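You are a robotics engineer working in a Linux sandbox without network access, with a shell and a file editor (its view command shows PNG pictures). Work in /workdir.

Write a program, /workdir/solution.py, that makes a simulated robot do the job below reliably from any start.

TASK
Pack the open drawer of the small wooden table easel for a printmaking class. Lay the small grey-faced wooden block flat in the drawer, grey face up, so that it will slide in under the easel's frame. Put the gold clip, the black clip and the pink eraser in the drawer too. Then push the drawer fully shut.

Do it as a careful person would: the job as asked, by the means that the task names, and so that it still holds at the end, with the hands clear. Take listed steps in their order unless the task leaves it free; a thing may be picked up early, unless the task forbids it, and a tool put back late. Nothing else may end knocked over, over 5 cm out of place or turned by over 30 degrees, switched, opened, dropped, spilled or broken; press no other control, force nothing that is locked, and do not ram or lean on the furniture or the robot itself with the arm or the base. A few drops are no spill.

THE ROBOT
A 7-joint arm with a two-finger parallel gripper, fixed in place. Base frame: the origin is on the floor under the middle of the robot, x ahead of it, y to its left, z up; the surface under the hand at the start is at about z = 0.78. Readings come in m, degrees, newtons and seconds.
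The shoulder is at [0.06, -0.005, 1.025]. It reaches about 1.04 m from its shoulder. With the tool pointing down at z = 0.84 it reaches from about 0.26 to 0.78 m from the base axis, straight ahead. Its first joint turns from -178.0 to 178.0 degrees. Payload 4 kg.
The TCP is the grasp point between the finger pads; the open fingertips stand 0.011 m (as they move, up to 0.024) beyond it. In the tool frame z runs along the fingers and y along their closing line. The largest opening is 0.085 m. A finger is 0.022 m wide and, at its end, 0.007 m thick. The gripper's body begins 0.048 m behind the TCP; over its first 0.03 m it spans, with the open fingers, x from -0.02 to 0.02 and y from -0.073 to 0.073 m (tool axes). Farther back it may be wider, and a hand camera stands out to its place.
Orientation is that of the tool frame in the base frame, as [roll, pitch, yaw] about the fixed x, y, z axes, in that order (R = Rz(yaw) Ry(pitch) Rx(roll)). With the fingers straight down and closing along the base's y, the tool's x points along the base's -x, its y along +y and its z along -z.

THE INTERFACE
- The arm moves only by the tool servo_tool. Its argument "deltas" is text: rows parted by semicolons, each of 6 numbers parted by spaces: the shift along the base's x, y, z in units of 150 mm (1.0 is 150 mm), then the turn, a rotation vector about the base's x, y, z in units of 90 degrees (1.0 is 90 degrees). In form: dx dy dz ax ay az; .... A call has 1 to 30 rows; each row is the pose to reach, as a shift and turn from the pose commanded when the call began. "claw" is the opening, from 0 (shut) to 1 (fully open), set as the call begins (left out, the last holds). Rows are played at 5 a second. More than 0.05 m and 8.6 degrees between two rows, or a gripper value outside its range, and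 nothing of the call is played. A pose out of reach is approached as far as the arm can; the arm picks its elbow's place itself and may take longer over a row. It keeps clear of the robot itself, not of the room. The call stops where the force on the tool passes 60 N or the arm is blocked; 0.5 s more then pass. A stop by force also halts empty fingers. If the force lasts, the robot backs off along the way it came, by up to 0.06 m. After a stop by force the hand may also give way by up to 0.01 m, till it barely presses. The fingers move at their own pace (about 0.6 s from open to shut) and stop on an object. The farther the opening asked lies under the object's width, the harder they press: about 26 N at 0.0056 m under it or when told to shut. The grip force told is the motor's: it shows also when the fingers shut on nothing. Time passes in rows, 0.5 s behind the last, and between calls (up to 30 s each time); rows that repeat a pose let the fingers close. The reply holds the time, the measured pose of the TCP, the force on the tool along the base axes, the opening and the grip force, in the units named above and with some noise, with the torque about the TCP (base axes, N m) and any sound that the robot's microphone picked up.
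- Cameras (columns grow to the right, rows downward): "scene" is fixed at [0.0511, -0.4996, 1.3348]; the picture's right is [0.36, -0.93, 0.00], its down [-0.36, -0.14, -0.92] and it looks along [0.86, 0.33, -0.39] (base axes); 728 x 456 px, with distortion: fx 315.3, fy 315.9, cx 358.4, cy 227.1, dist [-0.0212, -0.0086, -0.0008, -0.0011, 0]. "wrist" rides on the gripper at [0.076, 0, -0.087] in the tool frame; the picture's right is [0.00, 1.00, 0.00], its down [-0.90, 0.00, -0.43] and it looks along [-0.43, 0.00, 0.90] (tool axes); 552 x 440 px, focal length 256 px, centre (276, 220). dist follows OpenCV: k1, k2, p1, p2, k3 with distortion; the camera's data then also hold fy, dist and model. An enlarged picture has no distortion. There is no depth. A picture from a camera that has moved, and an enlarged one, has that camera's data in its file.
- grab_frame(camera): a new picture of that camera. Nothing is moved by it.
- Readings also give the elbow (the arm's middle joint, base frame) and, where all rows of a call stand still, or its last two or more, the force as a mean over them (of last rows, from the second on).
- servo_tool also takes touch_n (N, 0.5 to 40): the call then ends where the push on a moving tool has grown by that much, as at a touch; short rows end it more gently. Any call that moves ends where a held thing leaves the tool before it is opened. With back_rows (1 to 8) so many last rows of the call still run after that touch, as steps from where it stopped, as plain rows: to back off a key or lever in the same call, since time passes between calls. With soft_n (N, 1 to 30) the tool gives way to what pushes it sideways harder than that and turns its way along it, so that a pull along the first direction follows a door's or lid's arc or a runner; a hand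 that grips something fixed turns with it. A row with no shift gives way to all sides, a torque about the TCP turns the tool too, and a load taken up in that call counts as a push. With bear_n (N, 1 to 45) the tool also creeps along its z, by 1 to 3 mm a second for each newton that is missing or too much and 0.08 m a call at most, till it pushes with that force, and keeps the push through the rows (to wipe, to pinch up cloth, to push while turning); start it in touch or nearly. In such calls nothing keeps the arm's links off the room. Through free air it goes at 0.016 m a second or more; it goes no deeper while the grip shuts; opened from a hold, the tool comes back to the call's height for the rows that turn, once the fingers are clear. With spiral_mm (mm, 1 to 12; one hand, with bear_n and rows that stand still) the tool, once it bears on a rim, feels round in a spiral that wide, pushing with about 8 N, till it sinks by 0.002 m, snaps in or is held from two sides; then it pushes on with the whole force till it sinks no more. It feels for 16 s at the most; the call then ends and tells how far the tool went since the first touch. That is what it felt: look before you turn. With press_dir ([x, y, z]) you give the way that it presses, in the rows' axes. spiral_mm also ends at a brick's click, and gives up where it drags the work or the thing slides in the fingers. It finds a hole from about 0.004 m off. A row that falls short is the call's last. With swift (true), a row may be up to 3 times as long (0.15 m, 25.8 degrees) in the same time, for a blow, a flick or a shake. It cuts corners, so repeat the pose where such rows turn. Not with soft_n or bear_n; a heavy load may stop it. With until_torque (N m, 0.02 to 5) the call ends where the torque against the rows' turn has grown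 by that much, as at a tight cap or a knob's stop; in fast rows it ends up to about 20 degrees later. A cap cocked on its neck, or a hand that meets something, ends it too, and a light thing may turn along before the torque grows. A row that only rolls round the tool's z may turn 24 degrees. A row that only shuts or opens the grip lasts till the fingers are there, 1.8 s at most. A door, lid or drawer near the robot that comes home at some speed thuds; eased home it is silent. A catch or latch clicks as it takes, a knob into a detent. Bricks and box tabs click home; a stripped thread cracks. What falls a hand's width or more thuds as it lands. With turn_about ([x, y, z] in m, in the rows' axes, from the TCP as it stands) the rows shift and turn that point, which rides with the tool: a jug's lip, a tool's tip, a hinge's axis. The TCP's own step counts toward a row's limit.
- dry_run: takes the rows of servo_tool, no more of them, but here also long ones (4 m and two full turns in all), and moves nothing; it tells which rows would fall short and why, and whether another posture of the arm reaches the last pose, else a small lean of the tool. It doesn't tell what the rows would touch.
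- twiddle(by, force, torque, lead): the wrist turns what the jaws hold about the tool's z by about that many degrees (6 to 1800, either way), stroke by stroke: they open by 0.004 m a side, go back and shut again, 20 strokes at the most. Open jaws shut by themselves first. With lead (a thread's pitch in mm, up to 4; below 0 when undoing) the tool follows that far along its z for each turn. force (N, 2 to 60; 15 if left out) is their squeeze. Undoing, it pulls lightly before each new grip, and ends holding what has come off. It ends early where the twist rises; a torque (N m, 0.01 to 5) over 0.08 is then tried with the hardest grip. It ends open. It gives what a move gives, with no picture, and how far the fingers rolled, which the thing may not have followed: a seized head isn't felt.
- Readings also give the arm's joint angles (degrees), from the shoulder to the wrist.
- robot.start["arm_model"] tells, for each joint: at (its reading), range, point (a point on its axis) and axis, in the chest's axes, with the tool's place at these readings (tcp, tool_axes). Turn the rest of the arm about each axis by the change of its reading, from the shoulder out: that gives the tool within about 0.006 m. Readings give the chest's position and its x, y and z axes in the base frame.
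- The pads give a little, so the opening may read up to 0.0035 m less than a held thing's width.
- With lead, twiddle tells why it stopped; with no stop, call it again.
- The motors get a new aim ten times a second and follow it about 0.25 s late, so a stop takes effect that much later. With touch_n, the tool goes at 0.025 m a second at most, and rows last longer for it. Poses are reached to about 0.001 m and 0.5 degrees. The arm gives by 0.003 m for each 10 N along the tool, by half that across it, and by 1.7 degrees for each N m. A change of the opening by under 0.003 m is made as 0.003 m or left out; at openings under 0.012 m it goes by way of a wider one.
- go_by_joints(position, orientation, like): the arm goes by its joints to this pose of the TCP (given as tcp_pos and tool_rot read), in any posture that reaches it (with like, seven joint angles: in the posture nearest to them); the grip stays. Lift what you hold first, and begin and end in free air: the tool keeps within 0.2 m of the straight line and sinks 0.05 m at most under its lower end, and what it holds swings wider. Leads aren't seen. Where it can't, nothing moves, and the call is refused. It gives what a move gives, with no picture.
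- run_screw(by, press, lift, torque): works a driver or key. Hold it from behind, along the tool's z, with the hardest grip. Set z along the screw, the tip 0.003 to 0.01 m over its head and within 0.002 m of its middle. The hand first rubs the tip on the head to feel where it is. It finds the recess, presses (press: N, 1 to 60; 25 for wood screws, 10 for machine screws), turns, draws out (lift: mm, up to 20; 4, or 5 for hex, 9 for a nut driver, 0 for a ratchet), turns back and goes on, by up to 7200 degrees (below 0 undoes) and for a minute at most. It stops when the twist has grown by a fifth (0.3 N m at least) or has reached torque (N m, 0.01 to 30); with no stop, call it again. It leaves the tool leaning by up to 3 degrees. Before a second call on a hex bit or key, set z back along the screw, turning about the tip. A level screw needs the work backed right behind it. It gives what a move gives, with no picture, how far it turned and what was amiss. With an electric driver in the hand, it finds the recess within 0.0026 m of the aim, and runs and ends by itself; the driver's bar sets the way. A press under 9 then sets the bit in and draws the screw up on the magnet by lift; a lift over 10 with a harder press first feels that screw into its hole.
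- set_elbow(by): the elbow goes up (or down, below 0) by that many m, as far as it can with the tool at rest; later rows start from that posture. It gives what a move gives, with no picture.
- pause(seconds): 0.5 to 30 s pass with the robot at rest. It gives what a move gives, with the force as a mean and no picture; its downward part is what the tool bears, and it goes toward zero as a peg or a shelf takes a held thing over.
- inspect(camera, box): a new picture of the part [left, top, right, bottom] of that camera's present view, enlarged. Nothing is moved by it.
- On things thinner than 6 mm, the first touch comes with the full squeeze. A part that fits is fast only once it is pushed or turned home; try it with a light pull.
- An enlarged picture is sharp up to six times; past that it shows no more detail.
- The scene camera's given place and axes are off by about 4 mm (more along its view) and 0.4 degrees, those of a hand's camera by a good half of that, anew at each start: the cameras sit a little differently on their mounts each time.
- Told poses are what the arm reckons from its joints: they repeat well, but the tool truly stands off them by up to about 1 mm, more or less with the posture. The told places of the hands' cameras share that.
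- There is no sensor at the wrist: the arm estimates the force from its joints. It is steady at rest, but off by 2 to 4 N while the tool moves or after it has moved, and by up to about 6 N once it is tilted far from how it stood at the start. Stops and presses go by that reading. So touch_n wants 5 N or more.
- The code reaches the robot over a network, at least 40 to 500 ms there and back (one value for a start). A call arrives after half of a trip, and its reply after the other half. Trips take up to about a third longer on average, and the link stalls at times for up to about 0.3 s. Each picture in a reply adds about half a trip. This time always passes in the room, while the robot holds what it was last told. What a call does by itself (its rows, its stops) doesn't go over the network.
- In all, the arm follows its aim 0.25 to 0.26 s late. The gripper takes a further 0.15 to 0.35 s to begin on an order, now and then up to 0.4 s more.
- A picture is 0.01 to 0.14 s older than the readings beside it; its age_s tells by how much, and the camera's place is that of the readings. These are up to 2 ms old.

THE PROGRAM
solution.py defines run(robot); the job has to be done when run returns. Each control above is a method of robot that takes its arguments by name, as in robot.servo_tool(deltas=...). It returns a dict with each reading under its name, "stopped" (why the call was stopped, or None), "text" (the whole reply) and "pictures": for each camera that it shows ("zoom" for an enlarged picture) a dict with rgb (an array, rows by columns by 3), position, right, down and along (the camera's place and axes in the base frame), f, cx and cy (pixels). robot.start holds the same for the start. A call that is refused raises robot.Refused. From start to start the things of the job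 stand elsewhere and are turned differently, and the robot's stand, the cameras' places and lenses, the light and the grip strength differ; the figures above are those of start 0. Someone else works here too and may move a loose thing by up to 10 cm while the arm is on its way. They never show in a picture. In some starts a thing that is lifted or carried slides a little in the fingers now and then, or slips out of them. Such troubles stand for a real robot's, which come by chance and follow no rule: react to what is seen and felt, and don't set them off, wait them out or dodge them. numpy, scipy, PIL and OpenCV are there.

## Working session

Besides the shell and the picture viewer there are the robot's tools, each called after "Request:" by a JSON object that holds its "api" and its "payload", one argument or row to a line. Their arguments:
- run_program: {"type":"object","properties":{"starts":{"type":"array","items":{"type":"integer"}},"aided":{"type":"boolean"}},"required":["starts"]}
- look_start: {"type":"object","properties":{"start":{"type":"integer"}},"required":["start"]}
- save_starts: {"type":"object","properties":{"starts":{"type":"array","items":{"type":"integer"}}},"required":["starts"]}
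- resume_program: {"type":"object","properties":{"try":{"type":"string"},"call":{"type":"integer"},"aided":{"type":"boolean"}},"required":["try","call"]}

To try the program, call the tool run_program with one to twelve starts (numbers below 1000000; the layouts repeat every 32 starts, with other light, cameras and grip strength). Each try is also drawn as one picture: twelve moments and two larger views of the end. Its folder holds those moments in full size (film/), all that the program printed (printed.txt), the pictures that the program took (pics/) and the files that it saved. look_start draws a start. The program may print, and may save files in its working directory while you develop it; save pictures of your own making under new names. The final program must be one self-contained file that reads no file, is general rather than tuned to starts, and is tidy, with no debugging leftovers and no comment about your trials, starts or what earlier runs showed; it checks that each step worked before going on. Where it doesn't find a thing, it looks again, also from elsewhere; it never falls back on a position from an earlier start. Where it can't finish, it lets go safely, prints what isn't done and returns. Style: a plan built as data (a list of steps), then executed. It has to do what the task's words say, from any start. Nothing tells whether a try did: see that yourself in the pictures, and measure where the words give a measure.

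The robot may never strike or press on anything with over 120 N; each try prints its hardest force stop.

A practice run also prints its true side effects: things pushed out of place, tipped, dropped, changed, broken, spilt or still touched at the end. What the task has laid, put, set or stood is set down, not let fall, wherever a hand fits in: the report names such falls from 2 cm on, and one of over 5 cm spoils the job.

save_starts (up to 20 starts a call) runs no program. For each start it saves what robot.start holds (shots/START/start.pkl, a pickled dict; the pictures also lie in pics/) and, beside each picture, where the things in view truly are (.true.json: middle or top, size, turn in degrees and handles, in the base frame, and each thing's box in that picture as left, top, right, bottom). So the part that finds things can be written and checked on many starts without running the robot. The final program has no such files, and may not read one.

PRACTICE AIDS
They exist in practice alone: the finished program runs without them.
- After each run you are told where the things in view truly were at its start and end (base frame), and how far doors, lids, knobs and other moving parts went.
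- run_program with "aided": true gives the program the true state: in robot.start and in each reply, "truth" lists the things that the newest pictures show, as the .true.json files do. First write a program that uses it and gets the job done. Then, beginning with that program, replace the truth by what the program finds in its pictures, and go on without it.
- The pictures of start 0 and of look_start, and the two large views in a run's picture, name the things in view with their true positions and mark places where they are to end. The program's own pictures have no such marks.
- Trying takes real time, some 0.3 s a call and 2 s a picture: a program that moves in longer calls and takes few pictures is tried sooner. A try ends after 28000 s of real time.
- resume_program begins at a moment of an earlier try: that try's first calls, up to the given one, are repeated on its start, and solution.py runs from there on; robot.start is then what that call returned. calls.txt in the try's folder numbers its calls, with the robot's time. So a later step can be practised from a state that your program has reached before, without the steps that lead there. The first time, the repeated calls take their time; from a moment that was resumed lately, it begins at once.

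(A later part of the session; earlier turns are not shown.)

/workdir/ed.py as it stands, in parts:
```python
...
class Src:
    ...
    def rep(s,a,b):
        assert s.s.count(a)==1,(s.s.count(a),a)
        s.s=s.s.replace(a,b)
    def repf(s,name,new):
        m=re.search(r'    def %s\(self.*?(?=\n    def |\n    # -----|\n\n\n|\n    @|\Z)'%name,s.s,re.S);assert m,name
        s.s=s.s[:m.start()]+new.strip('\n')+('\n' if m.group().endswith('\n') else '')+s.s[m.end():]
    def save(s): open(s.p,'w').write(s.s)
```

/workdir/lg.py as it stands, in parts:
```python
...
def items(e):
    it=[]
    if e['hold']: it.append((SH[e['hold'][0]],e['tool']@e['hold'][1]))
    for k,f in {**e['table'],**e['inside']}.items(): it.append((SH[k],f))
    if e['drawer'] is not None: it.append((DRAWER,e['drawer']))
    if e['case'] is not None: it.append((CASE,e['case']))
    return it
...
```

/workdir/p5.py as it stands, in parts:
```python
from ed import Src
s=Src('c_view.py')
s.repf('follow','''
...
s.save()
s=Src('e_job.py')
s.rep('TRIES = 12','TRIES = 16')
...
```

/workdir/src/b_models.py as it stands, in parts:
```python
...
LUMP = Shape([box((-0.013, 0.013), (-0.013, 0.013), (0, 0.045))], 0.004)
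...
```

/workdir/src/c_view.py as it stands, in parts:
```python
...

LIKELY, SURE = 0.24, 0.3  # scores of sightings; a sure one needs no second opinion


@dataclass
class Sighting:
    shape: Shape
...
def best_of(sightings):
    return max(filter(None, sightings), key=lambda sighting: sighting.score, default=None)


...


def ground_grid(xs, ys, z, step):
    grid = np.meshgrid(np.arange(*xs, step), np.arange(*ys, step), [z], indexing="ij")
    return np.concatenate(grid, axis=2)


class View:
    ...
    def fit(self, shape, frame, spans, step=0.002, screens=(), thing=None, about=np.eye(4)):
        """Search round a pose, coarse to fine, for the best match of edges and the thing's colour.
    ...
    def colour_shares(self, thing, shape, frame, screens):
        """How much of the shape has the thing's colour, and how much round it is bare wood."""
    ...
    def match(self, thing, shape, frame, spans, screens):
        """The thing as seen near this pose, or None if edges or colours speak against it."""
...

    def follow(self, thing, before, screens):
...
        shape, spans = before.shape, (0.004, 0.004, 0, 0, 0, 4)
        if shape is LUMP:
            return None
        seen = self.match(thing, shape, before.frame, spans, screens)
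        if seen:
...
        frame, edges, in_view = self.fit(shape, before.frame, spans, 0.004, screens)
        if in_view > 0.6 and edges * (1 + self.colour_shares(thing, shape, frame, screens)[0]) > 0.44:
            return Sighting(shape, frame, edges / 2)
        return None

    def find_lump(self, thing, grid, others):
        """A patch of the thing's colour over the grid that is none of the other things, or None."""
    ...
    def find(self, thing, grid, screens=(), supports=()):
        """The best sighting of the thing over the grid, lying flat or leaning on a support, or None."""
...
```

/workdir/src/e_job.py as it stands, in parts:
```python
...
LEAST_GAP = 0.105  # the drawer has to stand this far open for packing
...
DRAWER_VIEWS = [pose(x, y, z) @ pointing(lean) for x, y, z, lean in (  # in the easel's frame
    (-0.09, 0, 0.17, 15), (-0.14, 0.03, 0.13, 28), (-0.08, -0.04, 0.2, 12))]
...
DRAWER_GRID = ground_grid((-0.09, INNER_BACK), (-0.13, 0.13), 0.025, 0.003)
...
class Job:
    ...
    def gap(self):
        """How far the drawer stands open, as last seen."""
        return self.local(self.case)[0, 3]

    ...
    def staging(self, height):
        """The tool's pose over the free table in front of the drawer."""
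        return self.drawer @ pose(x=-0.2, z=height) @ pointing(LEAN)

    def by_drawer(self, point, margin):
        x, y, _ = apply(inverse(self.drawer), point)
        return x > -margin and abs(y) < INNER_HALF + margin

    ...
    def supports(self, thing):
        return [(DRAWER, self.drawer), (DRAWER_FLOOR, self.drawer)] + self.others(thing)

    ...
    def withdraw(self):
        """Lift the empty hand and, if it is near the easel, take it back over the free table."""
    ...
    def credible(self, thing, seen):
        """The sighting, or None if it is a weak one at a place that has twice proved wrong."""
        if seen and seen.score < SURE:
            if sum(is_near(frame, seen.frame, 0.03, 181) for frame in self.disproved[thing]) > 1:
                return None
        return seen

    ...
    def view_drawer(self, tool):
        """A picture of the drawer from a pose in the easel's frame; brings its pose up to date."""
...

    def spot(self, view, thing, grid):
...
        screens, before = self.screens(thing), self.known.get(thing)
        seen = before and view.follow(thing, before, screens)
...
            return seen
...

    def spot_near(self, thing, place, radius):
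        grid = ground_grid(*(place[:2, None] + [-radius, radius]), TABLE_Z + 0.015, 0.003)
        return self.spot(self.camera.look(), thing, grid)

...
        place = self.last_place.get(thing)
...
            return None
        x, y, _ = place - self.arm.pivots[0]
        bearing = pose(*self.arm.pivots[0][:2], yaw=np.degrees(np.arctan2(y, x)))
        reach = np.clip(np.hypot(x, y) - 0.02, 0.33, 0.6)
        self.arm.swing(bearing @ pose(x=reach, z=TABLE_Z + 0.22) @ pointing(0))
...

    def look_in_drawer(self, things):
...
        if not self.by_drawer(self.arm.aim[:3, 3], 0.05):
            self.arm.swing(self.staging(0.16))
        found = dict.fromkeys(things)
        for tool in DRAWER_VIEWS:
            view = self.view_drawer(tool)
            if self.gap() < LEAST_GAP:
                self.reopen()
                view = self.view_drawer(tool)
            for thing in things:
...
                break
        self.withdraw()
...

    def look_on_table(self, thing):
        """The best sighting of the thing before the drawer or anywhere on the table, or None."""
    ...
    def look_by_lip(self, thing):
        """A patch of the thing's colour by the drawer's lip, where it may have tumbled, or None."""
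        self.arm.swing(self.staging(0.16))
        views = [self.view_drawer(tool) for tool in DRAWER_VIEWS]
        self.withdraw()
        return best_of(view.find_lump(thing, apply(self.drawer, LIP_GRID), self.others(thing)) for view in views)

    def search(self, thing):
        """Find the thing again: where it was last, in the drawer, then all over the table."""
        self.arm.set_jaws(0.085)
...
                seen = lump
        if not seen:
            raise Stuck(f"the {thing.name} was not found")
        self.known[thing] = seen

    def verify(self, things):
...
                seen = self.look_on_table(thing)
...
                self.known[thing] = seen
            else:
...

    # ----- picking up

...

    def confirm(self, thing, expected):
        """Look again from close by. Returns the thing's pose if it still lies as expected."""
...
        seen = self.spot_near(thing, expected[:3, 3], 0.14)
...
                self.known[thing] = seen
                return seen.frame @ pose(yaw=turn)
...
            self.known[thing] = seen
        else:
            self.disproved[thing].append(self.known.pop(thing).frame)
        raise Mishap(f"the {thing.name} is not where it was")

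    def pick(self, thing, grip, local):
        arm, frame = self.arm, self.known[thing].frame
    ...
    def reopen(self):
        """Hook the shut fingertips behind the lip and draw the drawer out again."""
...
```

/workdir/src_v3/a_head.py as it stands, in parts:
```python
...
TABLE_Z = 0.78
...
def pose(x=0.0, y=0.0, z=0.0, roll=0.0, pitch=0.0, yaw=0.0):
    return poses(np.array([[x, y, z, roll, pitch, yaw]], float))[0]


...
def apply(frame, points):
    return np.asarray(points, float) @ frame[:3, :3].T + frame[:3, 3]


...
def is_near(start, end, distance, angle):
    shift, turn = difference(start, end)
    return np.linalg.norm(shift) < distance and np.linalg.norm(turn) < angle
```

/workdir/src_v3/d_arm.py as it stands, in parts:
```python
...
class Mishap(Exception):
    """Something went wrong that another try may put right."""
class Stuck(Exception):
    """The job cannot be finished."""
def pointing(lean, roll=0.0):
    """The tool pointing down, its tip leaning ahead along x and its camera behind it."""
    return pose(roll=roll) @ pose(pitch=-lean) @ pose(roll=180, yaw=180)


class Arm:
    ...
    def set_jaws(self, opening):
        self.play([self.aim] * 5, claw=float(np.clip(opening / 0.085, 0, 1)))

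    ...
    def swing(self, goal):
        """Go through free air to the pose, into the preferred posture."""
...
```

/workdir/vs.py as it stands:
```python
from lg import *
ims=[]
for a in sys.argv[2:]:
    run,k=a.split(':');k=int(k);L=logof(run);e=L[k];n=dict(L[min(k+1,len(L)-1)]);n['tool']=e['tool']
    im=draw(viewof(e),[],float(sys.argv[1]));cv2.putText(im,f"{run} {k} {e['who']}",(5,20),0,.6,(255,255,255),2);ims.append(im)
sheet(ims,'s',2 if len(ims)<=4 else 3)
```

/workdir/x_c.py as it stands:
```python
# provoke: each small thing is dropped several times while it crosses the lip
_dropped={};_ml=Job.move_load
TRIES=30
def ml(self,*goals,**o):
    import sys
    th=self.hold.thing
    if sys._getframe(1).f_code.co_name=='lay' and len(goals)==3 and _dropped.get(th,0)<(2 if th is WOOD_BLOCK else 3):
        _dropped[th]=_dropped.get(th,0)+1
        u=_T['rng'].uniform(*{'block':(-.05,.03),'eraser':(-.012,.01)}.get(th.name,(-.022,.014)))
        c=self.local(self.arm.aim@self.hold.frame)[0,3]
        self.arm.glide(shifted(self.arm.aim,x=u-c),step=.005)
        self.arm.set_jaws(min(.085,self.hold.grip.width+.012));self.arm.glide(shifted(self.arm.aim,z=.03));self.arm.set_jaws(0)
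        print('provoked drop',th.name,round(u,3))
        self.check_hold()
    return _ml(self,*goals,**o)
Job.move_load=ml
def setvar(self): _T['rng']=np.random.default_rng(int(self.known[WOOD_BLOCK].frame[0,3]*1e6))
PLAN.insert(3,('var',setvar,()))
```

View /workdir/v/s.png

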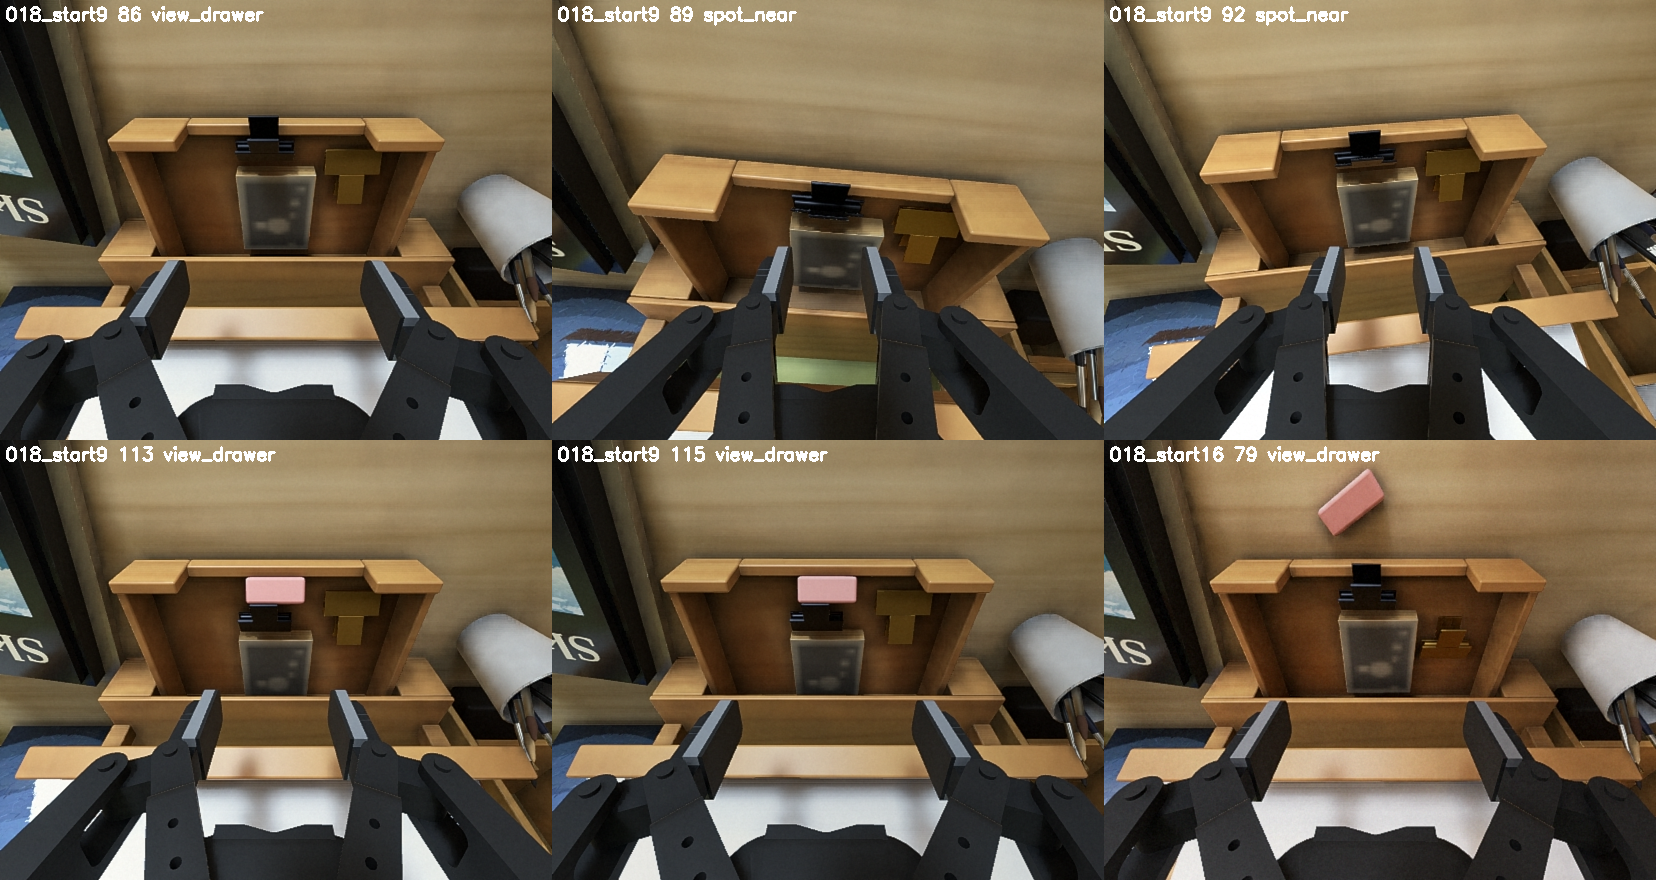

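```bash
cd /workdir && cat > p6.py <<'E'
from ed import Src
s=Src('c_view.py')
s.rep('''@dataclass
class Sighting:''','''LIKELY, SURE = 0.24, 0.3  # scores of sightings; a sure one needs no second opinion


@dataclass
class Sighting:''')
s.rep('''def ground_grid(''','''def is_likely(sighting):
    return sighting is not None and sighting.score >= LIKELY


def ground_grid(''')
s.repf('follow','''
    def follow(self, thing, before, screens):
        """The thing where it was seen before, or None. Being expected there raises its score."""
        shape, spans = before.shape, (0.004, 0.004, 0, 0, 0, 4)
        if shape is LUMP:
            return None
        seen = self.match(thing, shape, before.frame, spans, screens)
        if seen:
            return Sighting(shape, seen.frame, 1.6 * seen.score)
        # Where glare hides its colour, clear edges make up for it.
        frame, edges, in_view = self.fit(shape, before.frame, spans, 0.004, screens)
        if in_view > 0.6 and edges * (1 + self.colour_shares(thing, shape, frame, screens)[0]) > 0.44:
            return Sighting(shape, frame, edges / 2)
        return None
''')
s.save()
s=Src('e_job.py')
s.rep('''LIKELY, SURE = 0.24, 0.3  # scores of sightings; a sure one needs no second opinion
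''','')
s.repf('spot','''
    def spot(self, view, thing, grid):
        """The thing where it is thought to be or else anywhere over the grid, or None."""
        screens, before = self.screens(thing), self.known.get(thing)
        seen = before and view.follow(thing, before, screens)
        if seen and seen.score > 1.3 * SURE:
            return seen
        return best_of([seen, self.credible(thing, view.find(thing, grid, screens, self.supports(thing)))])
''')
s.repf('look_in_drawer','''
    def look_at_last_place(self, thing):
        """The thing as seen from over the place on the table where it was last, or None."""
        place = self.last_place.get(thing)
        if place is None or self.by_drawer(place, 0.05):
            return None
        x, y, _ = place - self.arm.pivots[0]
        bearing = pose(*self.arm.pivots[0][:2], yaw=np.degrees(np.arctan2(y, x)))
        reach = np.clip(np.hypot(x, y) - 0.02, 0.33, 0.6)
        self.arm.swing(bearing @ pose(x=reach, z=TABLE_Z + 0.22) @ pointing(0))
        return self.spot_near(thing, place, 0.2)

    def look_in_drawer(self, things):
        """The best sighting, or None, of each of these things in or just in front of the drawer."""
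        if not self.by_drawer(self.arm.aim[:3, 3], 0.05):
            self.arm.swing(self.staging(0.16))
        found = dict.fromkeys(things)
        for tool in DRAWER_VIEWS:
            view = self.view_drawer(tool)
            if self.gap() < LEAST_GAP:
                self.reopen()
                view = self.view_drawer(tool)
            for thing in things:
                if not is_likely(found[thing]):
                    found[thing] = best_of([found[thing], self.spot(view, thing, apply(self.drawer, DRAWER_GRID))])
            if all(map(is_likely, found.values())) and not self.drawer_in_doubt:
                break
        self.withdraw()
        return found
''')
s.repf('search','''
    def search(self, thing):
        """Find the thing again: where it was last, in the drawer, then all over the table."""
        self.arm.set_jaws(0.085)
        seen = self.look_at_last_place(thing)
        if not is_likely(seen):
            seen = best_of([seen, self.look_in_drawer([thing])[thing]])
        if not is_likely(seen):
            seen = best_of([seen, self.look_on_table(thing)])
        if not is_likely(seen) and thing in self.last_place and self.by_drawer(self.last_place[thing], 0.1):
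            lump = self.look_by_lip(thing)
            if lump and not (seen and is_near(seen.frame, lump.frame, 0.04, 181)):
                seen = lump
        if not seen:
            raise Stuck(f"the {thing.name} was not found")
        self.known[thing] = seen
''')
s.repf('verify','''
    def verify(self, things):
        """See where the things are. One that is seen clearly nowhere lies hidden where it was put."""
        for thing, seen in self.look_in_drawer(things).items():
            if not is_likely(seen):
                seen = self.look_on_table(thing)
            if is_likely(seen):
                self.known[thing] = seen
            else:
                print(f"The {thing.name} is not on the table, and is hard to see in the drawer")
''')
s.repf('confirm','''
    def confirm(self, thing, expected):
        """Look again from close by. Returns the thing's pose if it still lies as expected."""
        shape, self.last_place[thing] = self.known[thing].shape, expected[:3, 3]
        seen = self.spot_near(thing, expected[:3, 3], 0.14)
        for turn in range(0, 360, shape.period):
            if seen and seen.shape is shape and is_near(seen.frame @ pose(yaw=turn), expected, 0.012, 10):
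                self.known[thing] = seen
                return seen.frame @ pose(yaw=turn)
        if is_likely(seen):
            self.known[thing] = seen
        else:
            self.disproved[thing].append(self.known.pop(thing).frame)
        raise Mishap(f"the {thing.name} is not where it was")
''')
s.save()
E
python3 p6.py && sed -i "s/if _FALLBACK: r=self.known\[thing\]=Sighting(thing.shapes\[0\],f,e)/pass/; s/if o is None or o\['tilt'\]>3: return None/if o is None or o['tilt']>1: return None/" devhook.py && ./build.sh dev x_c.py && sed -n '/def spot(/,/def grasp_pose/p' src/e_job.py; awk '/Done: check/{p=1} p' runs/018_start4/log.txt | sed -E 's/q=\[[^]]*\]//' | cut -c1-200
```

```text
    def spot(self, view, thing, grid):
        """The thing where it is thought to be or else anywhere over the grid, or None."""
        screens, before = self.screens(thing), self.known.get(thing)
        seen = before and view.follow(thing, before, screens)
        if seen and seen.score > 1.3 * SURE:
            return seen
        return best_of([seen, self.credible(thing, view.find(thing, grid, screens, self.supports(thing)))])

    def spot_near(self, thing, place, radius):
        grid = ground_grid(*(place[:2, None] + [-radius, radius]), TABLE_Z + 0.015, 0.003)
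        return self.spot(self.camera.look(), thing, grid)

    def look_at_last_place(self, thing):
        """The thing as seen from over the place on the table where it was last, or None."""
        place = self.last_place.get(thing)
        if place is None or self.by_drawer(place, 0.05):
            return None
        x, y, _ = place - self.arm.pivots[0]
        bearing = pose(*self.arm.pivots[0][:2], yaw=np.degrees(np.arctan2(y, x)))
        reach = np.clip(np.hypot(x, y) - 0.02, 0.33, 0.6)
        self.arm.swing(bearing @ pose(x=reach, z=TABLE_Z + 0.22) @ pointing(0))
        return self.spot_near(thing, place, 0.2)

    def look_in_drawer(self, things):
        """The best sighting, or None, of each of these things in or just in front of the drawer."""
        if not self.by_drawer(self.arm.aim[:3, 3], 0.05):
            self.arm.swing(self.staging(0.16))
        found = dict.fromkeys(things)
        for tool in DRAWER_VIEWS:
            view = self.view_drawer(tool)
            if self.gap() < LEAST_GAP:
                self.reopen()
                view = self.view_drawer(tool)
            for thing in things:
                if not is_likely(found[thing]):
                    found[thing] = best_of([found[thing], self.spot(view, thing, apply(self.drawer, DRAWER_GRID))])
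            if all(map(is_likely, found.values())) and not self.drawer_in_doubt:
                break
        self.withdraw()
        return found

    def look_on_table(self, thing):
        """The best sighting of the thing before the drawer or anywhere on the table, or None."""
        self.arm.set_jaws(0.085)
        self.arm.swing(self.drawer @ pose(x=-0.1, z=0.18) @ pointing(5))
        seen = self.camera.look().find(thing, TABLE_GRID, self.screens(thing), self.supports(thing))
        if not seen or seen.score < SURE:
            seen = best_of([self.credible(thing, seen), self.survey([thing]).get(thing)])
        return seen

    def look_by_lip(self, thing):
        """A patch of the thing's colour by the drawer's lip, where it may have tumbled, or None."""
        self.arm.swing(self.staging(0.16))
        views = [self.view_drawer(tool) for tool in DRAWER_VIEWS]
        self.withdraw()
        return best_of(view.find_lump(thing, apply(self.drawer, LIP_GRID), self.others(thing)) for view in views)

    def search(self, thing):
        """Find the thing again: where it was last, in the drawer, then all over the table."""
        self.arm.set_jaws(0.085)
        seen = self.look_at_last_place(thing)
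        if not is_likely(seen):
            seen = best_of([seen, self.look_in_drawer([thing])[thing]])
        if not is_likely(seen):
            seen = best_of([seen, self.look_on_table(thing)])
        if not is_likely(seen) and thing in self.last_place and self.by_drawer(self.last_place[thing], 0.1):
            lump = self.look_by_lip(thing)
            if lump and not (seen and is_near(seen.frame, lump.frame, 0.04, 181)):
                seen = lump
        if not seen:
            raise Stuck(f"the {thing.name} was not found")
        self.known[thing] = seen

    def verify(self, things):
        """See where the things are. One that is seen clearly nowhere lies hidden where it was put."""
        for thing, seen in self.look_in_drawer(things).items():
            if not is_likely(seen):
                seen = self.look_on_table(thing)
            if is_likely(seen):
                self.known[thing] = seen
            else:
                print(f"The {thing.name} is not on the table, and is hard to see in the drawer")

    # ----- picking up

    def grasp_pose(self, thing, grip, lean, roll):
Done: check that everything is in the drawer
   mv t=968 (0.5674 -0.0152 0.9000) err 0.3mm 0.2d w=0.0848 F=[1.5, -0.1, -0.6]  
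   mv t=971 (0.5674 -0.0152 0.9000) err 0.4mm 0.2d w=0.0000 F=[1.5, 0.1, 0.2]  
   mv t=973 (0.6953 -0.0158 0.8475) err 0.2mm 0.2d w=0.0000 F=[1.1, -0.5, -0.5]  
   mv t=976 (0.7288 -0.0159 0.8104) err 0.5mm 0.3d w=0.0000 F=[2.0, -1.7, -1.4]  
   mv t=983 (0.8428 -0.0165 0.8104) err 2.3mm 0.2d w=0.0000 F=[-4.9, -0.1, -1.0]  
   mv t=989 (0.8618 -0.0165 0.8104) err 6.9mm 0.2d w=0.0000 F=[1.5, -1.7, -1.8]  NOT heard: thud stopped in row 26: the force on the tool changed by as much as was asked; the commanded pose now lies o
   mv t=990 (0.8250 -0.0154 0.8102) err 1.3mm 0.1d w=0.0000 F=[2.9, -0.4, -1.8]  
   mv t=992 (0.7650 -0.0151 0.8902) err 0.9mm 0.0d w=0.0000 F=[2.9, -1.1, -1.4]  
  push -0.00019314934438297016
   mv t=995 (0.7650 -0.0151 0.8902) err 1.1mm 0.0d w=0.0848 F=[3.0, -1.3, -1.3]  
   mv t=997 (0.8084 -0.0161 0.9000) err 1.6mm 0.2d w=0.0848 F=[0.2, -0.8, -1.0]  
  look 103 shut
   mv t=1000 (0.6821 -0.0155 0.9200) err 1.2mm 0.3d w=0.0848 F=[1.4, -1.1, -1.9]  
  shut -0.00044314934438305364
Done: push the drawer shut
```

Request:
{"api": "run_program", "payload": {
  "starts": [11,12,15,17,19],
  "aided": true
}}

```text
start 11: the program ran to its end; ended at 1314 s after 662 calls; force stops 0; side effects: none; picture: runs/019_start11/film.png
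truly, at the start (base frame, m): lino block middle [0.531, 0.078, 0.789], turned -59.0 degrees; table easel drawer compartment top [0.855, 0.035, 0.791], turned -90.0 degrees; drawing board clip middle [0.451, 0.466, 0.785], turned -42.0 degrees; drawing board clip middle [0.453, 0.185, 0.785], turned 81.0 degrees; eraser middle [0.518, -0.217, 0.786], turned 152.0 degrees; table easel drawer middle [0.859, 0.035, 0.802], slid to 0.11 (shut 0.0, open 0.12); board clip jaw middle [0.459, 0.184, 0.791], turned to -0.0 degrees (shut 0.0, open 28.0); board clip jaw middle [0.447, 0.462, 0.791], turned to -0.0 degrees (shut 0.0, open 28.0); desk first upper drawer middle [0.486, 0.44, 0.717], slid to 0.0 (shut 0.0, open 0.336); round brush middle [0.832, 0.261, 0.861], turned 145.0 degrees; round brush middle [0.833, 0.281, 0.859], turned 168.0 degrees; round brush middle [0.843, 0.289, 0.855], turned 160.0 degrees; round brush middle [0.844, 0.252, 0.852], turned -169.0 degrees
truly, at the end (base frame, m): lino block middle [0.972, 0.034, 0.8], turned -180.0 degrees; table easel drawer compartment top [0.965, 0.035, 0.791], turned -90.0 degrees; drawing board clip middle [0.955, 0.106, 0.796], turned 90.0 degrees; drawing board clip middle [0.928, -0.038, 0.796], turned -90.0 degrees; eraser middle [0.91, 0.034, 0.802], turned 90.0 degrees; table easel drawer middle [0.969, 0.035, 0.802], slid to 0.0 (shut 0.0, open 0.12); round brush middle [0.832, 0.261, 0.861], turned 145.0 degrees; board clip jaw middle [0.922, -0.038, 0.801], turned to -0.0 degrees (shut 0.0, open 28.0); table easel middle [0.964, 0.035, 0.99], turned -90.0 degrees; round brush middle [0.833, 0.281, 0.859], turned 168.0 degrees; canvas panel middle [0.949, 0.047, 1.041], turned -90.0 degrees;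 sketchbook middle [0.759, -0.238, 0.818], turned -101.0 degrees; art book middle [0.754, -0.236, 0.803], turned -103.0 degrees; brush cup middle [0.855, 0.27, 0.826], turned 180.0 degrees; sketchbook middle [0.757, -0.236, 0.786], turned -101.0 degrees; board clip jaw middle [0.961, 0.106, 0.801], turned to -0.0 degrees (shut 0.0, open 28.0)
truly, parts that move: table easel drawer slides from 0 (shut) to 120 (open) mm: 110 at the start, -0 to 110 on the way, 0 at the end; board clip jaw turns from 0 (shut) to 28 (open) degrees: -0 at the start, -0 to -0 on the way, -0 at the end; board clip jaw turns from 0 (shut) to 28 (open) degrees: -0 at the start, -0 to -0 on the way, -0 at the end; desk first upper drawer slides from 0 (shut) to 336 (open) mm: 0 at the start, 0 to 0 on the way, 0 at the end; board clip jaw turns from 0 (shut) to 28 (open) degrees: -0 at the start, -0 to -0 on the way, -0 at the end; desk second upper drawer slides from 0 (shut) to 336 (open) mm: 0 at the start, 0 to 0 on the way, 0 at the end; desk second lower drawer slides from 0 (shut) to 336 (open) mm: 0 at the start, 0 to 0 on the way, 0 at the end; desk first lower drawer slides from 0 (shut) to 336 (open) mm: 0 at the start, 0 to 0 on the way, 0 at the end
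provoked drop block 0.002
The block is not where it was; trying again
provoked drop block -0.019
The block hangs askew in the fingers; trying again
provoked drop gold clip -0.018
The gold clip hangs askew in the fingers; trying again
provoked drop gold clip 0.001
provoked drop gold clip 0.002
provoked drop black clip -0.019
The black clip hangs askew in the fingers; trying again
provoked drop black clip 0.011
The black clip cannot be reached; trying again
The black clip cannot be reached; trying again
The black clip hangs askew in the fingers; trying again
provoked drop black clip -0.018
The black clip hangs askew in the fingers; trying again
provoked drop eraser -0.005
provoked drop eraser -0.007
provoked drop eraser 0.0
Done: push the drawer shut

start 12: the program ran to its end; ended at 970 s after 492 calls; force stops 0; side effects: none; picture: runs/019_start12/film.png
truly, at the start (base frame, m): lino block middle [0.666, -0.067, 0.789], turned 36.0 degrees; table easel drawer compartment top [0.855, -0.065, 0.791], turned -90.0 degrees; drawing board clip middle [0.407, 0.315, 0.785], turned -38.0 degrees; drawing board clip middle [0.542, 0.429, 0.785], turned 115.0 degrees; eraser middle [0.401, -0.349, 0.786], turned 123.0 degrees; table easel drawer middle [0.859, -0.065, 0.802], slid to 0.11 (shut 0.0, open 0.12); board clip jaw middle [0.403, 0.31, 0.791], turned to -0.0 degrees (shut 0.0, open 28.0); desk first upper drawer middle [0.486, 0.34, 0.717], slid to 0.0 (shut 0.0, open 0.336); board clip jaw middle [0.547, 0.432, 0.791], turned to -0.0 degrees (shut 0.0, open 28.0)
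truly, at the end (base frame, m): lino block middle [0.972, -0.066, 0.8], turned 0.0 degrees; table easel drawer compartment top [0.965, -0.065, 0.791], turned -90.0 degrees; drawing board clip middle [0.929, 0.006, 0.8], turned 90.0 degrees; drawing board clip middle [0.928, -0.138, 0.8], turned 90.0 degrees; eraser middle [0.911, -0.066, 0.802], turned -91.0 degrees; table easel drawer middle [0.969, -0.065, 0.802], slid to 0.0 (shut 0.0, open 0.12); board clip jaw middle [0.925, 0.006, 0.792], turned to -0.0 degrees (shut 0.0, open 28.0); table easel middle [0.964, -0.065, 0.99], turned -90.0 degrees; round brush middle [0.833, 0.181, 0.859], turned 168.0 degrees; canvas panel middle [0.949, -0.053, 1.041], turned -90.0 degrees; sketchbook middle [0.759, -0.338, 0.818], turned -101.0 degrees; art book middle [0.754, -0.336, 0.803], turned -103.0 degrees; round brush middle [0.843, 0.189, 0.855], turned 160.0 degrees; brush cup middle [0.855, 0.17, 0.826], turned 180.0 degrees; sketchbook middle [0.757, -0.336, 0.786], turned -101.0 degrees; round brush middle [0.856, 0.19, 0.851], turned 169.0 degrees
truly, parts that move: table easel drawer slides from 0 (shut) to 120 (open) mm: 110 at the start, -0 to 110 on the way, 0 at the end; board clip jaw turns from 0 (shut) to 28 (open) degrees: -0 at the start, -0 to -0 on the way, -0 at the end; desk first upper drawer slides from 0 (shut) to 336 (open) mm: 0 at the start, 0 to 0 on the way, 0 at the end; board clip jaw turns from 0 (shut) to 28 (open) degrees: -0 at the start, -0 to -0 on the way, -0 at the end; board clip jaw turns from 0 (shut) to 28 (open) degrees: -0 at the start, -0 to -0 on the way, -0 at the end; desk first lower drawer slides from 0 (shut) to 336 (open) mm: 0 at the start, 0 to 0 on the way, 0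 at the end; desk second upper drawer slides from 0 (shut) to 336 (open) mm: 0 at the start, 0 to 0 on the way, 0 at the end; desk second lower drawer slides from 0 (shut) to 336 (open) mm: 0 at the start, 0 to 0 on the way, 0 at the end
The block is not where it was; trying again
provoked drop block 0.015
provoked drop block -0.02
The block hangs askew in the fingers; trying again
provoked drop gold clip -0.006
provoked drop gold clip -0.0
provoked drop gold clip -0.011
provoked drop black clip 0.013
provoked drop black clip -0.018
The black clip hangs askew in the fingers; trying again
provoked drop black clip -0.006
provoked drop eraser -0.005
provoked drop eraser -0.0
The eraser is not where it was; trying again
provoked drop eraser -0.007
Done: push the drawer shut

start 15: the program ran to its end; ended at 1244 s after 652 calls; force stops 0; side effects: none; picture: runs/019_start15/film.png
truly, at the start (base frame, m): lino block middle [0.619, 0.089, 0.789], turned -68.0 degrees; table easel drawer compartment top [0.805, -0.015, 0.791], turned -90.0 degrees; eraser middle [0.39, -0.315, 0.786], turned -42.0 degrees; table easel drawer middle [0.809, -0.015, 0.802], slid to 0.11 (shut 0.0, open 0.12); desk second upper drawer middle [0.435, -0.318, 0.717], slid to 0.0 (shut 0.0, open 0.336); sketchbook middle [0.709, -0.288, 0.818], turned -101.0 degrees; art book middle [0.704, -0.286, 0.803], turned -103.0 degrees; sketchbook middle [0.707, -0.286, 0.786], turned -101.0 degrees
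truly, at the end (base frame, m): lino block middle [0.924, -0.016, 0.8], turned 180.0 degrees; table easel drawer compartment top [0.916, -0.015, 0.791], turned -90.0 degrees; drawing board clip middle [0.879, 0.057, 0.796], turned -89.0 degrees; eraser middle [0.846, -0.015, 0.802], turned 90.0 degrees; table easel drawer middle [0.92, -0.015, 0.802], slid to 0.0 (shut 0.0, open 0.12); board clip jaw middle [0.872, 0.056, 0.801], turned to -0.0 degrees (shut 0.0, open 28.0); board clip jaw middle [0.873, -0.087, 0.801], turned to -0.0 degrees (shut 0.0, open 28.0); table easel middle [0.915, -0.015, 0.99], turned -90.0 degrees; round brush middle [0.783, 0.231, 0.859], turned 168.0 degrees; canvas panel middle [0.9, -0.003, 1.041], turned -90.0 degrees; sketchbook middle [0.709, -0.288, 0.818], turned -101.0 degrees; art book middle [0.704, -0.286, 0.803], turned -103.0 degrees; brush cup middle [0.805, 0.22, 0.826], turned 180.0 degrees; sketchbook middle [0.707, -0.286, 0.786], turned -101.0 degrees; desk second upper drawer middle [0.435, -0.318, 0.717], slid to 0.0 (shut 0.0, open 0.336); paper block middle [0.928, 0.265, 1.058], turned -90.0 degrees
truly, parts that move: table easel drawer slides from 0 (shut) to 120 (open) mm: 110 at the start, -0 to 110 on the way, 0 at the end; desk second upper drawer slides from 0 (shut) to 336 (open) mm: 0 at the start, 0 to 0 on the way, 0 at the end; board clip jaw turns from 0 (shut) to 28 (open) degrees: -0 at the start, -0 to -0 on the way, -0 at the end; desk first upper drawer slides from 0 (shut) to 336 (open) mm: 0 at the start, 0 to 0 on the way, 0 at the end; board clip jaw turns from 0 (shut) to 28 (open) degrees: -0 at the start, -0 to -0 on the way, -0 at the end; desk first lower drawer slides from 0 (shut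) to 336 (open) mm: 0 at the start, 0 to 0 on the way, 0 at the end; board clip jaw turns from 0 (shut) to 28 (open) degrees: -0 at the start, -0 to -0 on the way, -0 at the end; desk second lower drawer slides from 0 (shut) to 336 (open) mm: 0 at the start, 0 to 0 on the way, 0 at the end
provoked drop block 0.026
provoked drop block -0.03
The block hangs askew in the fingers; trying again
provoked drop gold clip 0.004
The gold clip hangs askew in the fingers; trying again
provoked drop gold clip -0.019
The gold clip hangs askew in the fingers; trying again
The gold clip has slid in the fingers; trying again
provoked drop gold clip 0.014
The gold clip cannot be reached; trying again
The gold clip hangs askew in the fingers; trying again
provoked drop black clip -0.008
The black clip hangs askew in the fingers; trying again
provoked drop black clip -0.021
The black clip hangs askew in the fingers; trying again
provoked drop black clip -0.009
The black clip hangs askew in the fingers; trying again
provoked drop eraser -0.011
provoked drop eraser 0.005
provoked drop eraser 0.01
Done: push the drawer shut

start 17: the program ran to its end; ended at 993 s after 530 calls; force stops 0; side effects: none; picture: runs/019_start17/film.png
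truly, at the start (base frame, m): lino block middle [0.634, -0.01, 0.789], turned 134.0 degrees; table easel drawer compartment top [0.805, -0.015, 0.791], turned -90.0 degrees; drawing board clip middle [0.332, 0.353, 0.785], turned -70.0 degrees; drawing board clip middle [0.41, 0.235, 0.785], turned -179.0 degrees; eraser middle [0.294, -0.332, 0.786], turned -11.0 degrees; table easel drawer middle [0.809, -0.015, 0.802], slid to 0.11 (shut 0.0, open 0.12); board clip jaw middle [0.41, 0.241, 0.791], turned to -0.0 degrees (shut 0.0, open 28.0); board clip jaw middle [0.326, 0.351, 0.791], turned to -0.0 degrees (shut 0.0, open 28.0)
truly, at the end (base frame, m): lino block middle [0.947, -0.015, 0.8], turned 180.0 degrees; table easel drawer compartment top [0.915, -0.015, 0.791], turned -90.0 degrees; drawing board clip middle [0.879, 0.057, 0.8], turned 90.0 degrees; drawing board clip middle [0.871, -0.02, 0.796], turned 90.0 degrees; eraser middle [0.846, -0.011, 0.799], turned -90.0 degrees; table easel drawer middle [0.919, -0.015, 0.802], slid to 0.0 (shut 0.0, open 0.12); board clip jaw middle [0.877, -0.02, 0.801], turned to -0.0 degrees (shut 0.0, open 28.0); round brush middle [0.782, 0.211, 0.861], turned 145.0 degrees; round brush middle [0.8, 0.195, 0.855], turned -179.0 degrees; round brush middle [0.793, 0.202, 0.852], turned -169.0 degrees; board clip jaw middle [0.875, 0.057, 0.792], turned to -0.0 degrees (shut 0.0, open 28.0); table easel middle [0.915, -0.015, 0.99], turned -90.0 degrees; round brush middle [0.783, 0.231, 0.859], turned 168.0 degrees; canvas panel middle [0.899, -0.003, 1.041], turned -90.0 degrees; sketchbook middle [0.709, -0.288, 0.818], turned -101.0 degrees; round brush middle [0.823, 0.207, 0.854], turned 162.0 degrees
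truly, parts that move: table easel drawer slides from 0 (shut) to 120 (open) mm: 110 at the start, -0 to 110 on the way, 0 at the end; board clip jaw turns from 0 (shut) to 28 (open) degrees: -0 at the start, -0 to -0 on the way, -0 at the end; board clip jaw turns from 0 (shut) to 28 (open) degrees: -0 at the start, -0 to -0 on the way, -0 at the end; board clip jaw turns from 0 (shut) to 28 (open) degrees: -0 at the start, -0 to -0 on the way, -0 at the end; desk first upper drawer slides from 0 (shut) to 336 (open) mm: 0 at the start, 0 to 0 on the way, 0 at the end; desk first lower drawer slides from 0 (shut) to 336 (open) mm: 0 at the start, 0 to 0 on the way, 0 at the end; desk second upper drawer slides from 0 (shut) to 336 (open) mm: 0 at the start, 0 to 0 on the way, 0 at the end; desk second lower drawer slides from 0 (shut) to 336 (open) mm: 0 at the start, 0 to 0 on the way, 0 at the end
provoked drop block -0.004
The block hangs askew in the fingers; trying again
provoked drop block -0.002
The block hangs askew in the fingers; trying again
provoked drop gold clip 0.007
The gold clip hangs askew in the fingers; trying again
provoked drop gold clip 0.003
provoked drop gold clip -0.019
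provoked drop black clip 0.002
provoked drop eraser -0.009
provoked drop eraser -0.011
provoked drop eraser -0.001
The black clip is not on the table, and is hard to see in the drawer
Done: push the drawer shut

start 19: the program ran to its end; ended at 1222 s after 576 calls; force stops 0; side effects: none; picture: runs/019_start19/film.png
truly, at the start (base frame, m): lino block middle [0.625, 0.153, 0.789], turned 60.0 degrees; table easel drawer compartment top [0.805, -0.015, 0.791], turned -90.0 degrees; drawing board clip middle [0.446, 0.256, 0.785], turned 105.0 degrees; drawing board clip middle [0.353, 0.133, 0.785], turned 72.0 degrees; eraser middle [0.323, -0.32, 0.786], turned -65.0 degrees; table easel drawer middle [0.809, -0.015, 0.802], slid to 0.11 (shut 0.0, open 0.12); board clip jaw middle [0.359, 0.131, 0.791], turned to -0.0 degrees (shut 0.0, open 28.0); board clip jaw middle [0.452, 0.258, 0.791], turned to -0.0 degrees (shut 0.0, open 28.0); canvas panel middle [0.899, -0.003, 1.041], turned -90.0 degrees; sketchbook middle [0.709, -0.288, 0.818], turned -101.0 degrees; art book middle [0.704, -0.286, 0.803], turned -103.0 degrees; sketchbook middle [0.707, -0.286, 0.786], turned -101.0 degrees
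truly, at the end (base frame, m): lino block middle [0.92, -0.015, 0.8], turned -1.0 degrees; table easel drawer compartment top [0.915, -0.015, 0.791], turned -90.0 degrees; drawing board clip middle [0.907, 0.057, 0.796], turned 89.0 degrees; eraser middle [0.856, -0.015, 0.797], turned 90.0 degrees; table easel drawer middle [0.919, -0.015, 0.802], slid to 0.0 (shut 0.0, open 0.12); board clip jaw middle [0.872, -0.087, 0.801], turned to -0.0 degrees (shut 0.0, open 28.0); table easel middle [0.915, -0.015, 0.99], turned -90.0 degrees; round brush middle [0.783, 0.231, 0.859], turned 168.0 degrees; canvas panel middle [0.9, -0.003, 1.041], turned -90.0 degrees; sketchbook middle [0.709, -0.288, 0.818], turned -101.0 degrees; art book middle [0.704, -0.286, 0.803], turned -103.0 degrees; round brush middle [0.793, 0.239, 0.855], turned 159.0 degrees; brush cup middle [0.805, 0.22, 0.826], turned 180.0 degrees; sketchbook middle [0.707, -0.286, 0.786], turned -101.0 degrees; board clip jaw middle [0.913, 0.056, 0.801], turned to -0.0 degrees (shut 0.0, open 28.0); round brush middle [0.807, 0.24, 0.851], turned 169.0 degrees
truly, parts that move: table easel drawer slides from 0 (shut) to 120 (open) mm: 110 at the start, -0 to 110 on the way, 0 at the end; board clip jaw turns from 0 (shut) to 28 (open) degrees: -0 at the start, -0 to -0 on the way, -0 at the end; board clip jaw turns from 0 (shut) to 28 (open) degrees: -0 at the start, -0 to -0 on the way, -0 at the end; desk first upper drawer slides from 0 (shut) to 336 (open) mm: 0 at the start, 0 to 0 on the way, 0 at the end; desk first lower drawer slides from 0 (shut) to 336 (open) mm: 0 at the start, 0 to 0 on the way, 0 at the end; desk second upper drawer slides from 0 (shut) to 336 (open) mm: 0 at the start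, 0 to 0 on the way, 0 at the end; board clip jaw turns from 0 (shut) to 28 (open) degrees: -0 at the start, -0 to -0 on the way, -0 at the end; desk second lower drawer slides from 0 (shut) to 336 (open) mm: 0 at the start, 0 to 0 on the way, 0 at the end
The block is not where it was; trying again
provoked drop block -0.0
The block hangs askew in the fingers; trying again
provoked drop block 0.005
The block hangs askew in the fingers; trying again
provoked drop gold clip -0.013
The gold clip hangs askew in the fingers; trying again
provoked drop gold clip -0.013
provoked drop gold clip -0.015
provoked drop black clip -0.009
The black clip hangs askew in the fingers; trying again
provoked drop black clip 0.013
The black clip hangs askew in the fingers; trying again
provoked drop black clip 0.005
provoked drop eraser -0.01
provoked drop eraser 0.003
provoked drop eraser 0.001
The eraser hangs askew in the fingers; trying again
Done: push the drawer shut
```

```bash
cd /workdir && awk '/provoked drop black clip/{p=1} p' runs/019_start17/log.txt | grep -E 'NOT|^[A-Za-z]|  (look|spot|choose|see_)' | sed -E 's/q=\[[^]]*\]//' | cut -c1-150 | awk 'NR<14 || /NOT|choose_spot|spot b|^[A-Za-z]/' | head -50; echo; grep -B7 -A12 'cannot be reached' runs/019_start11/log.txt runs/019_start15/log.txt -h | grep -E 'NOT|^[A-Za-z]|  (look|spot|choose|see_)' | cut -c1-150
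```

```text
provoked drop black clip 0.002
The black clip slipped out of the fingers; trying again
  look 75 view_drawer
  spot black clip ('(0.7348 -0.0204 0.7980 y-1.9 s19.0)', 0.14) ([0.734, -0.021, 0.805], 88.0, 23)
  look 76 view_drawer
  spot black clip ('(0.7383 -0.0198 0.7979 y-2.3 s18.6)', 0.19) ([0.734, -0.021, 0.805], 88.0, 23)
  look 77 view_drawer
  spot black clip ('(0.7323 -0.0201 0.8002 y-1.9 s22.6)', 0.14) ([0.734, -0.021, 0.805], 88.0, 23)
  look 78 look_on_table
  look 79 survey
  look 80 survey
  look 81 survey
  look 82 survey
Done: put the black clip in the drawer
  choose_spot (array([0.024 , 0.004 , 0.0185]), 'gap', 0.11)
provoked drop eraser -0.009
The eraser slipped out of the fingers; trying again
  choose_spot (array([0.024 , 0.004 , 0.0184]), 'gap', 0.1105)
provoked drop eraser -0.011
The eraser slipped out of the fingers; trying again
  choose_spot (array([0.024 , 0.002 , 0.0187]), 'gap', 0.11)
provoked drop eraser -0.001
The eraser slipped out of the fingers; trying again
  choose_spot (array([0.024 , 0.004 , 0.0188]), 'gap', 0.1102)
   mv t=888 (0.7303 -0.0103 0.8170) err 10.2mm 0.2d w=0.0456 F=[-1.5, -0.1, 2.0]  NOT stopped in row 11: the force on the tool changed by as much as w
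Done: put the eraser in the drawer
  spot block ('(0.8238 -0.0143 0.7910 y-0.1 s0.0)', 0.31) ([0.841, -0.015, 0.8], 180.0, 0)
  spot black clip ('(0.7503 -0.0205 0.8073 y0.8 s13.7)', 0.11) ([0.765, -0.02, 0.796], 90.0, 0)
  spot black clip ('(0.9247 -0.0014 0.7800 y-16.9 s0.0)', 0.23) ([0.765, -0.02, 0.796], 90.0, 0)
  spot black clip ('(0.7534 -0.0239 0.8080 y-0.6 s15.6)', 0.12) ([0.765, -0.02, 0.796], 90.0, 0)
The black clip is not on the table, and is hard to see in the drawer
Done: check that everything is in the drawer
   mv t=983 (0.8089 -0.0148 0.8104) err 8.4mm 0.5d w=0.0000 F=[-2.9, -0.2, -0.8]  NOT stopped in row 23: the force on the tool changed by as much as w
Done: push the drawer shut

  look 92 view_drawer
  spot black clip ('(0.7886 0.0234 0.7959 y-179.5 s18.0)', 0.39) ([0.788, 0.024, 0.804], -90.0, 20)
  choose_grasp None
  choose_nudge None
The black clip cannot be reached; trying again
  look 93 view_drawer
  spot black clip ('(0.7886 0.0243 0.7959 y-178.6 s18.1)', 0.38) ([0.788, 0.024, 0.804], -90.0, 20)
  choose_grasp None
  choose_nudge None
The black clip cannot be reached; trying again
  look 94 view_drawer
  spot black clip ('(0.7891 0.0237 0.7962 y180.0 s16.8)', 0.37) ([0.788, 0.024, 0.804], -90.0, 20)
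  choose_grasp (0.0236, 0.055, array([180.,  50.,  -0.]))
  look 64 view_drawer
  spot gold clip ('(0.7403 -0.0012 0.7963 y-173.9 s20.7)', 0.36) ([0.737, -0.002, 0.805], -85.0, 20)
  choose_grasp None
  choose_nudge None
The gold clip cannot be reached; trying again
  look 65 view_drawer
  spot gold clip ('(0.7400 0.0001 0.7976 y-172.0 s20.9)', 0.35) ([0.737, -0.002, 0.805], -85.0, 20)
  choose_grasp (0.0236, 0.055, array([-169.,   53.,    6.]))
```

View /workdir/runs/019_start17/film.png

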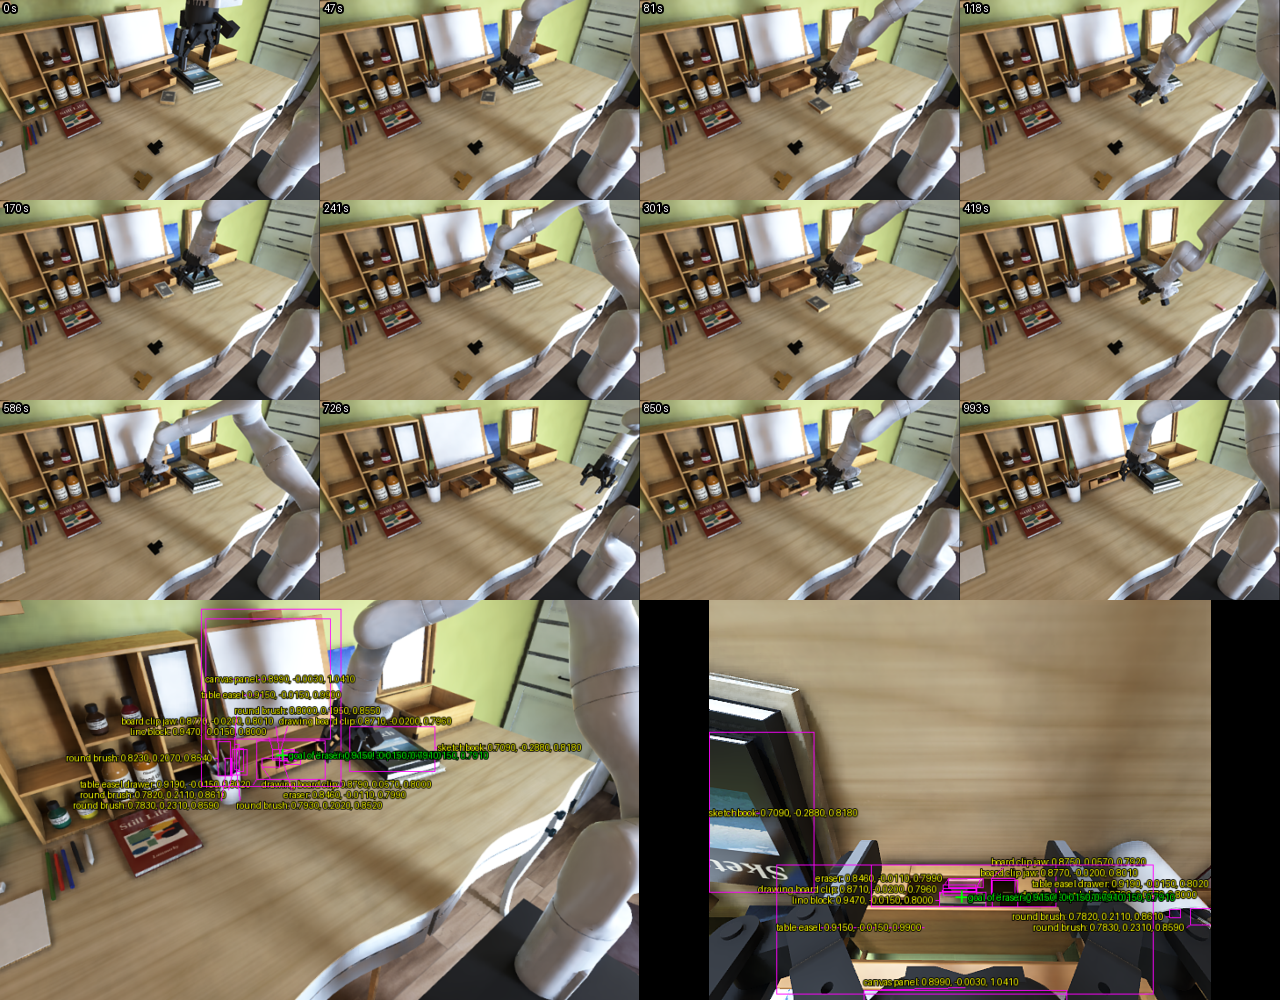

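```bash
cd /workdir && grep -A2 -E 'look (78|79|80|81|82) ' runs/019_start17/log.txt | grep -E 'look|find' | cut -c1-150; python3 vs.py 1.3 019_start17:82 019_start17:76 019_start11:92 019_start15:64
```

```text
  look 78 look_on_table
  find black clip ('(0.7307 -0.0207 0.8004 y-6.7 s26.3)', 0.16) ([0.734, -0.021, 0.805], 88.0, 23) 2.7s
  look 79 survey
  find black clip ('(0.7423 -0.0215 0.7800 y0.0 s0.0)', 0.13) ([0.734, -0.021, 0.805], 88.0, 23) 0.7s
  look 80 survey
  find black clip ('(0.7644 -0.0406 0.7800 y167.9 s0.0)', 0.2) ([0.734, -0.021, 0.805], 88.0, 23) 0.7s
  look 81 survey
  find black clip ('(0.6948 0.3774 0.7800 y-86.4 s0.0)', 0.13) ([0.734, -0.021, 0.805], 88.0, 23) 0.7s
  look 82 survey
  find black clip None ([0.734, -0.021, 0.805], 88.0, 23) 0.7s
```

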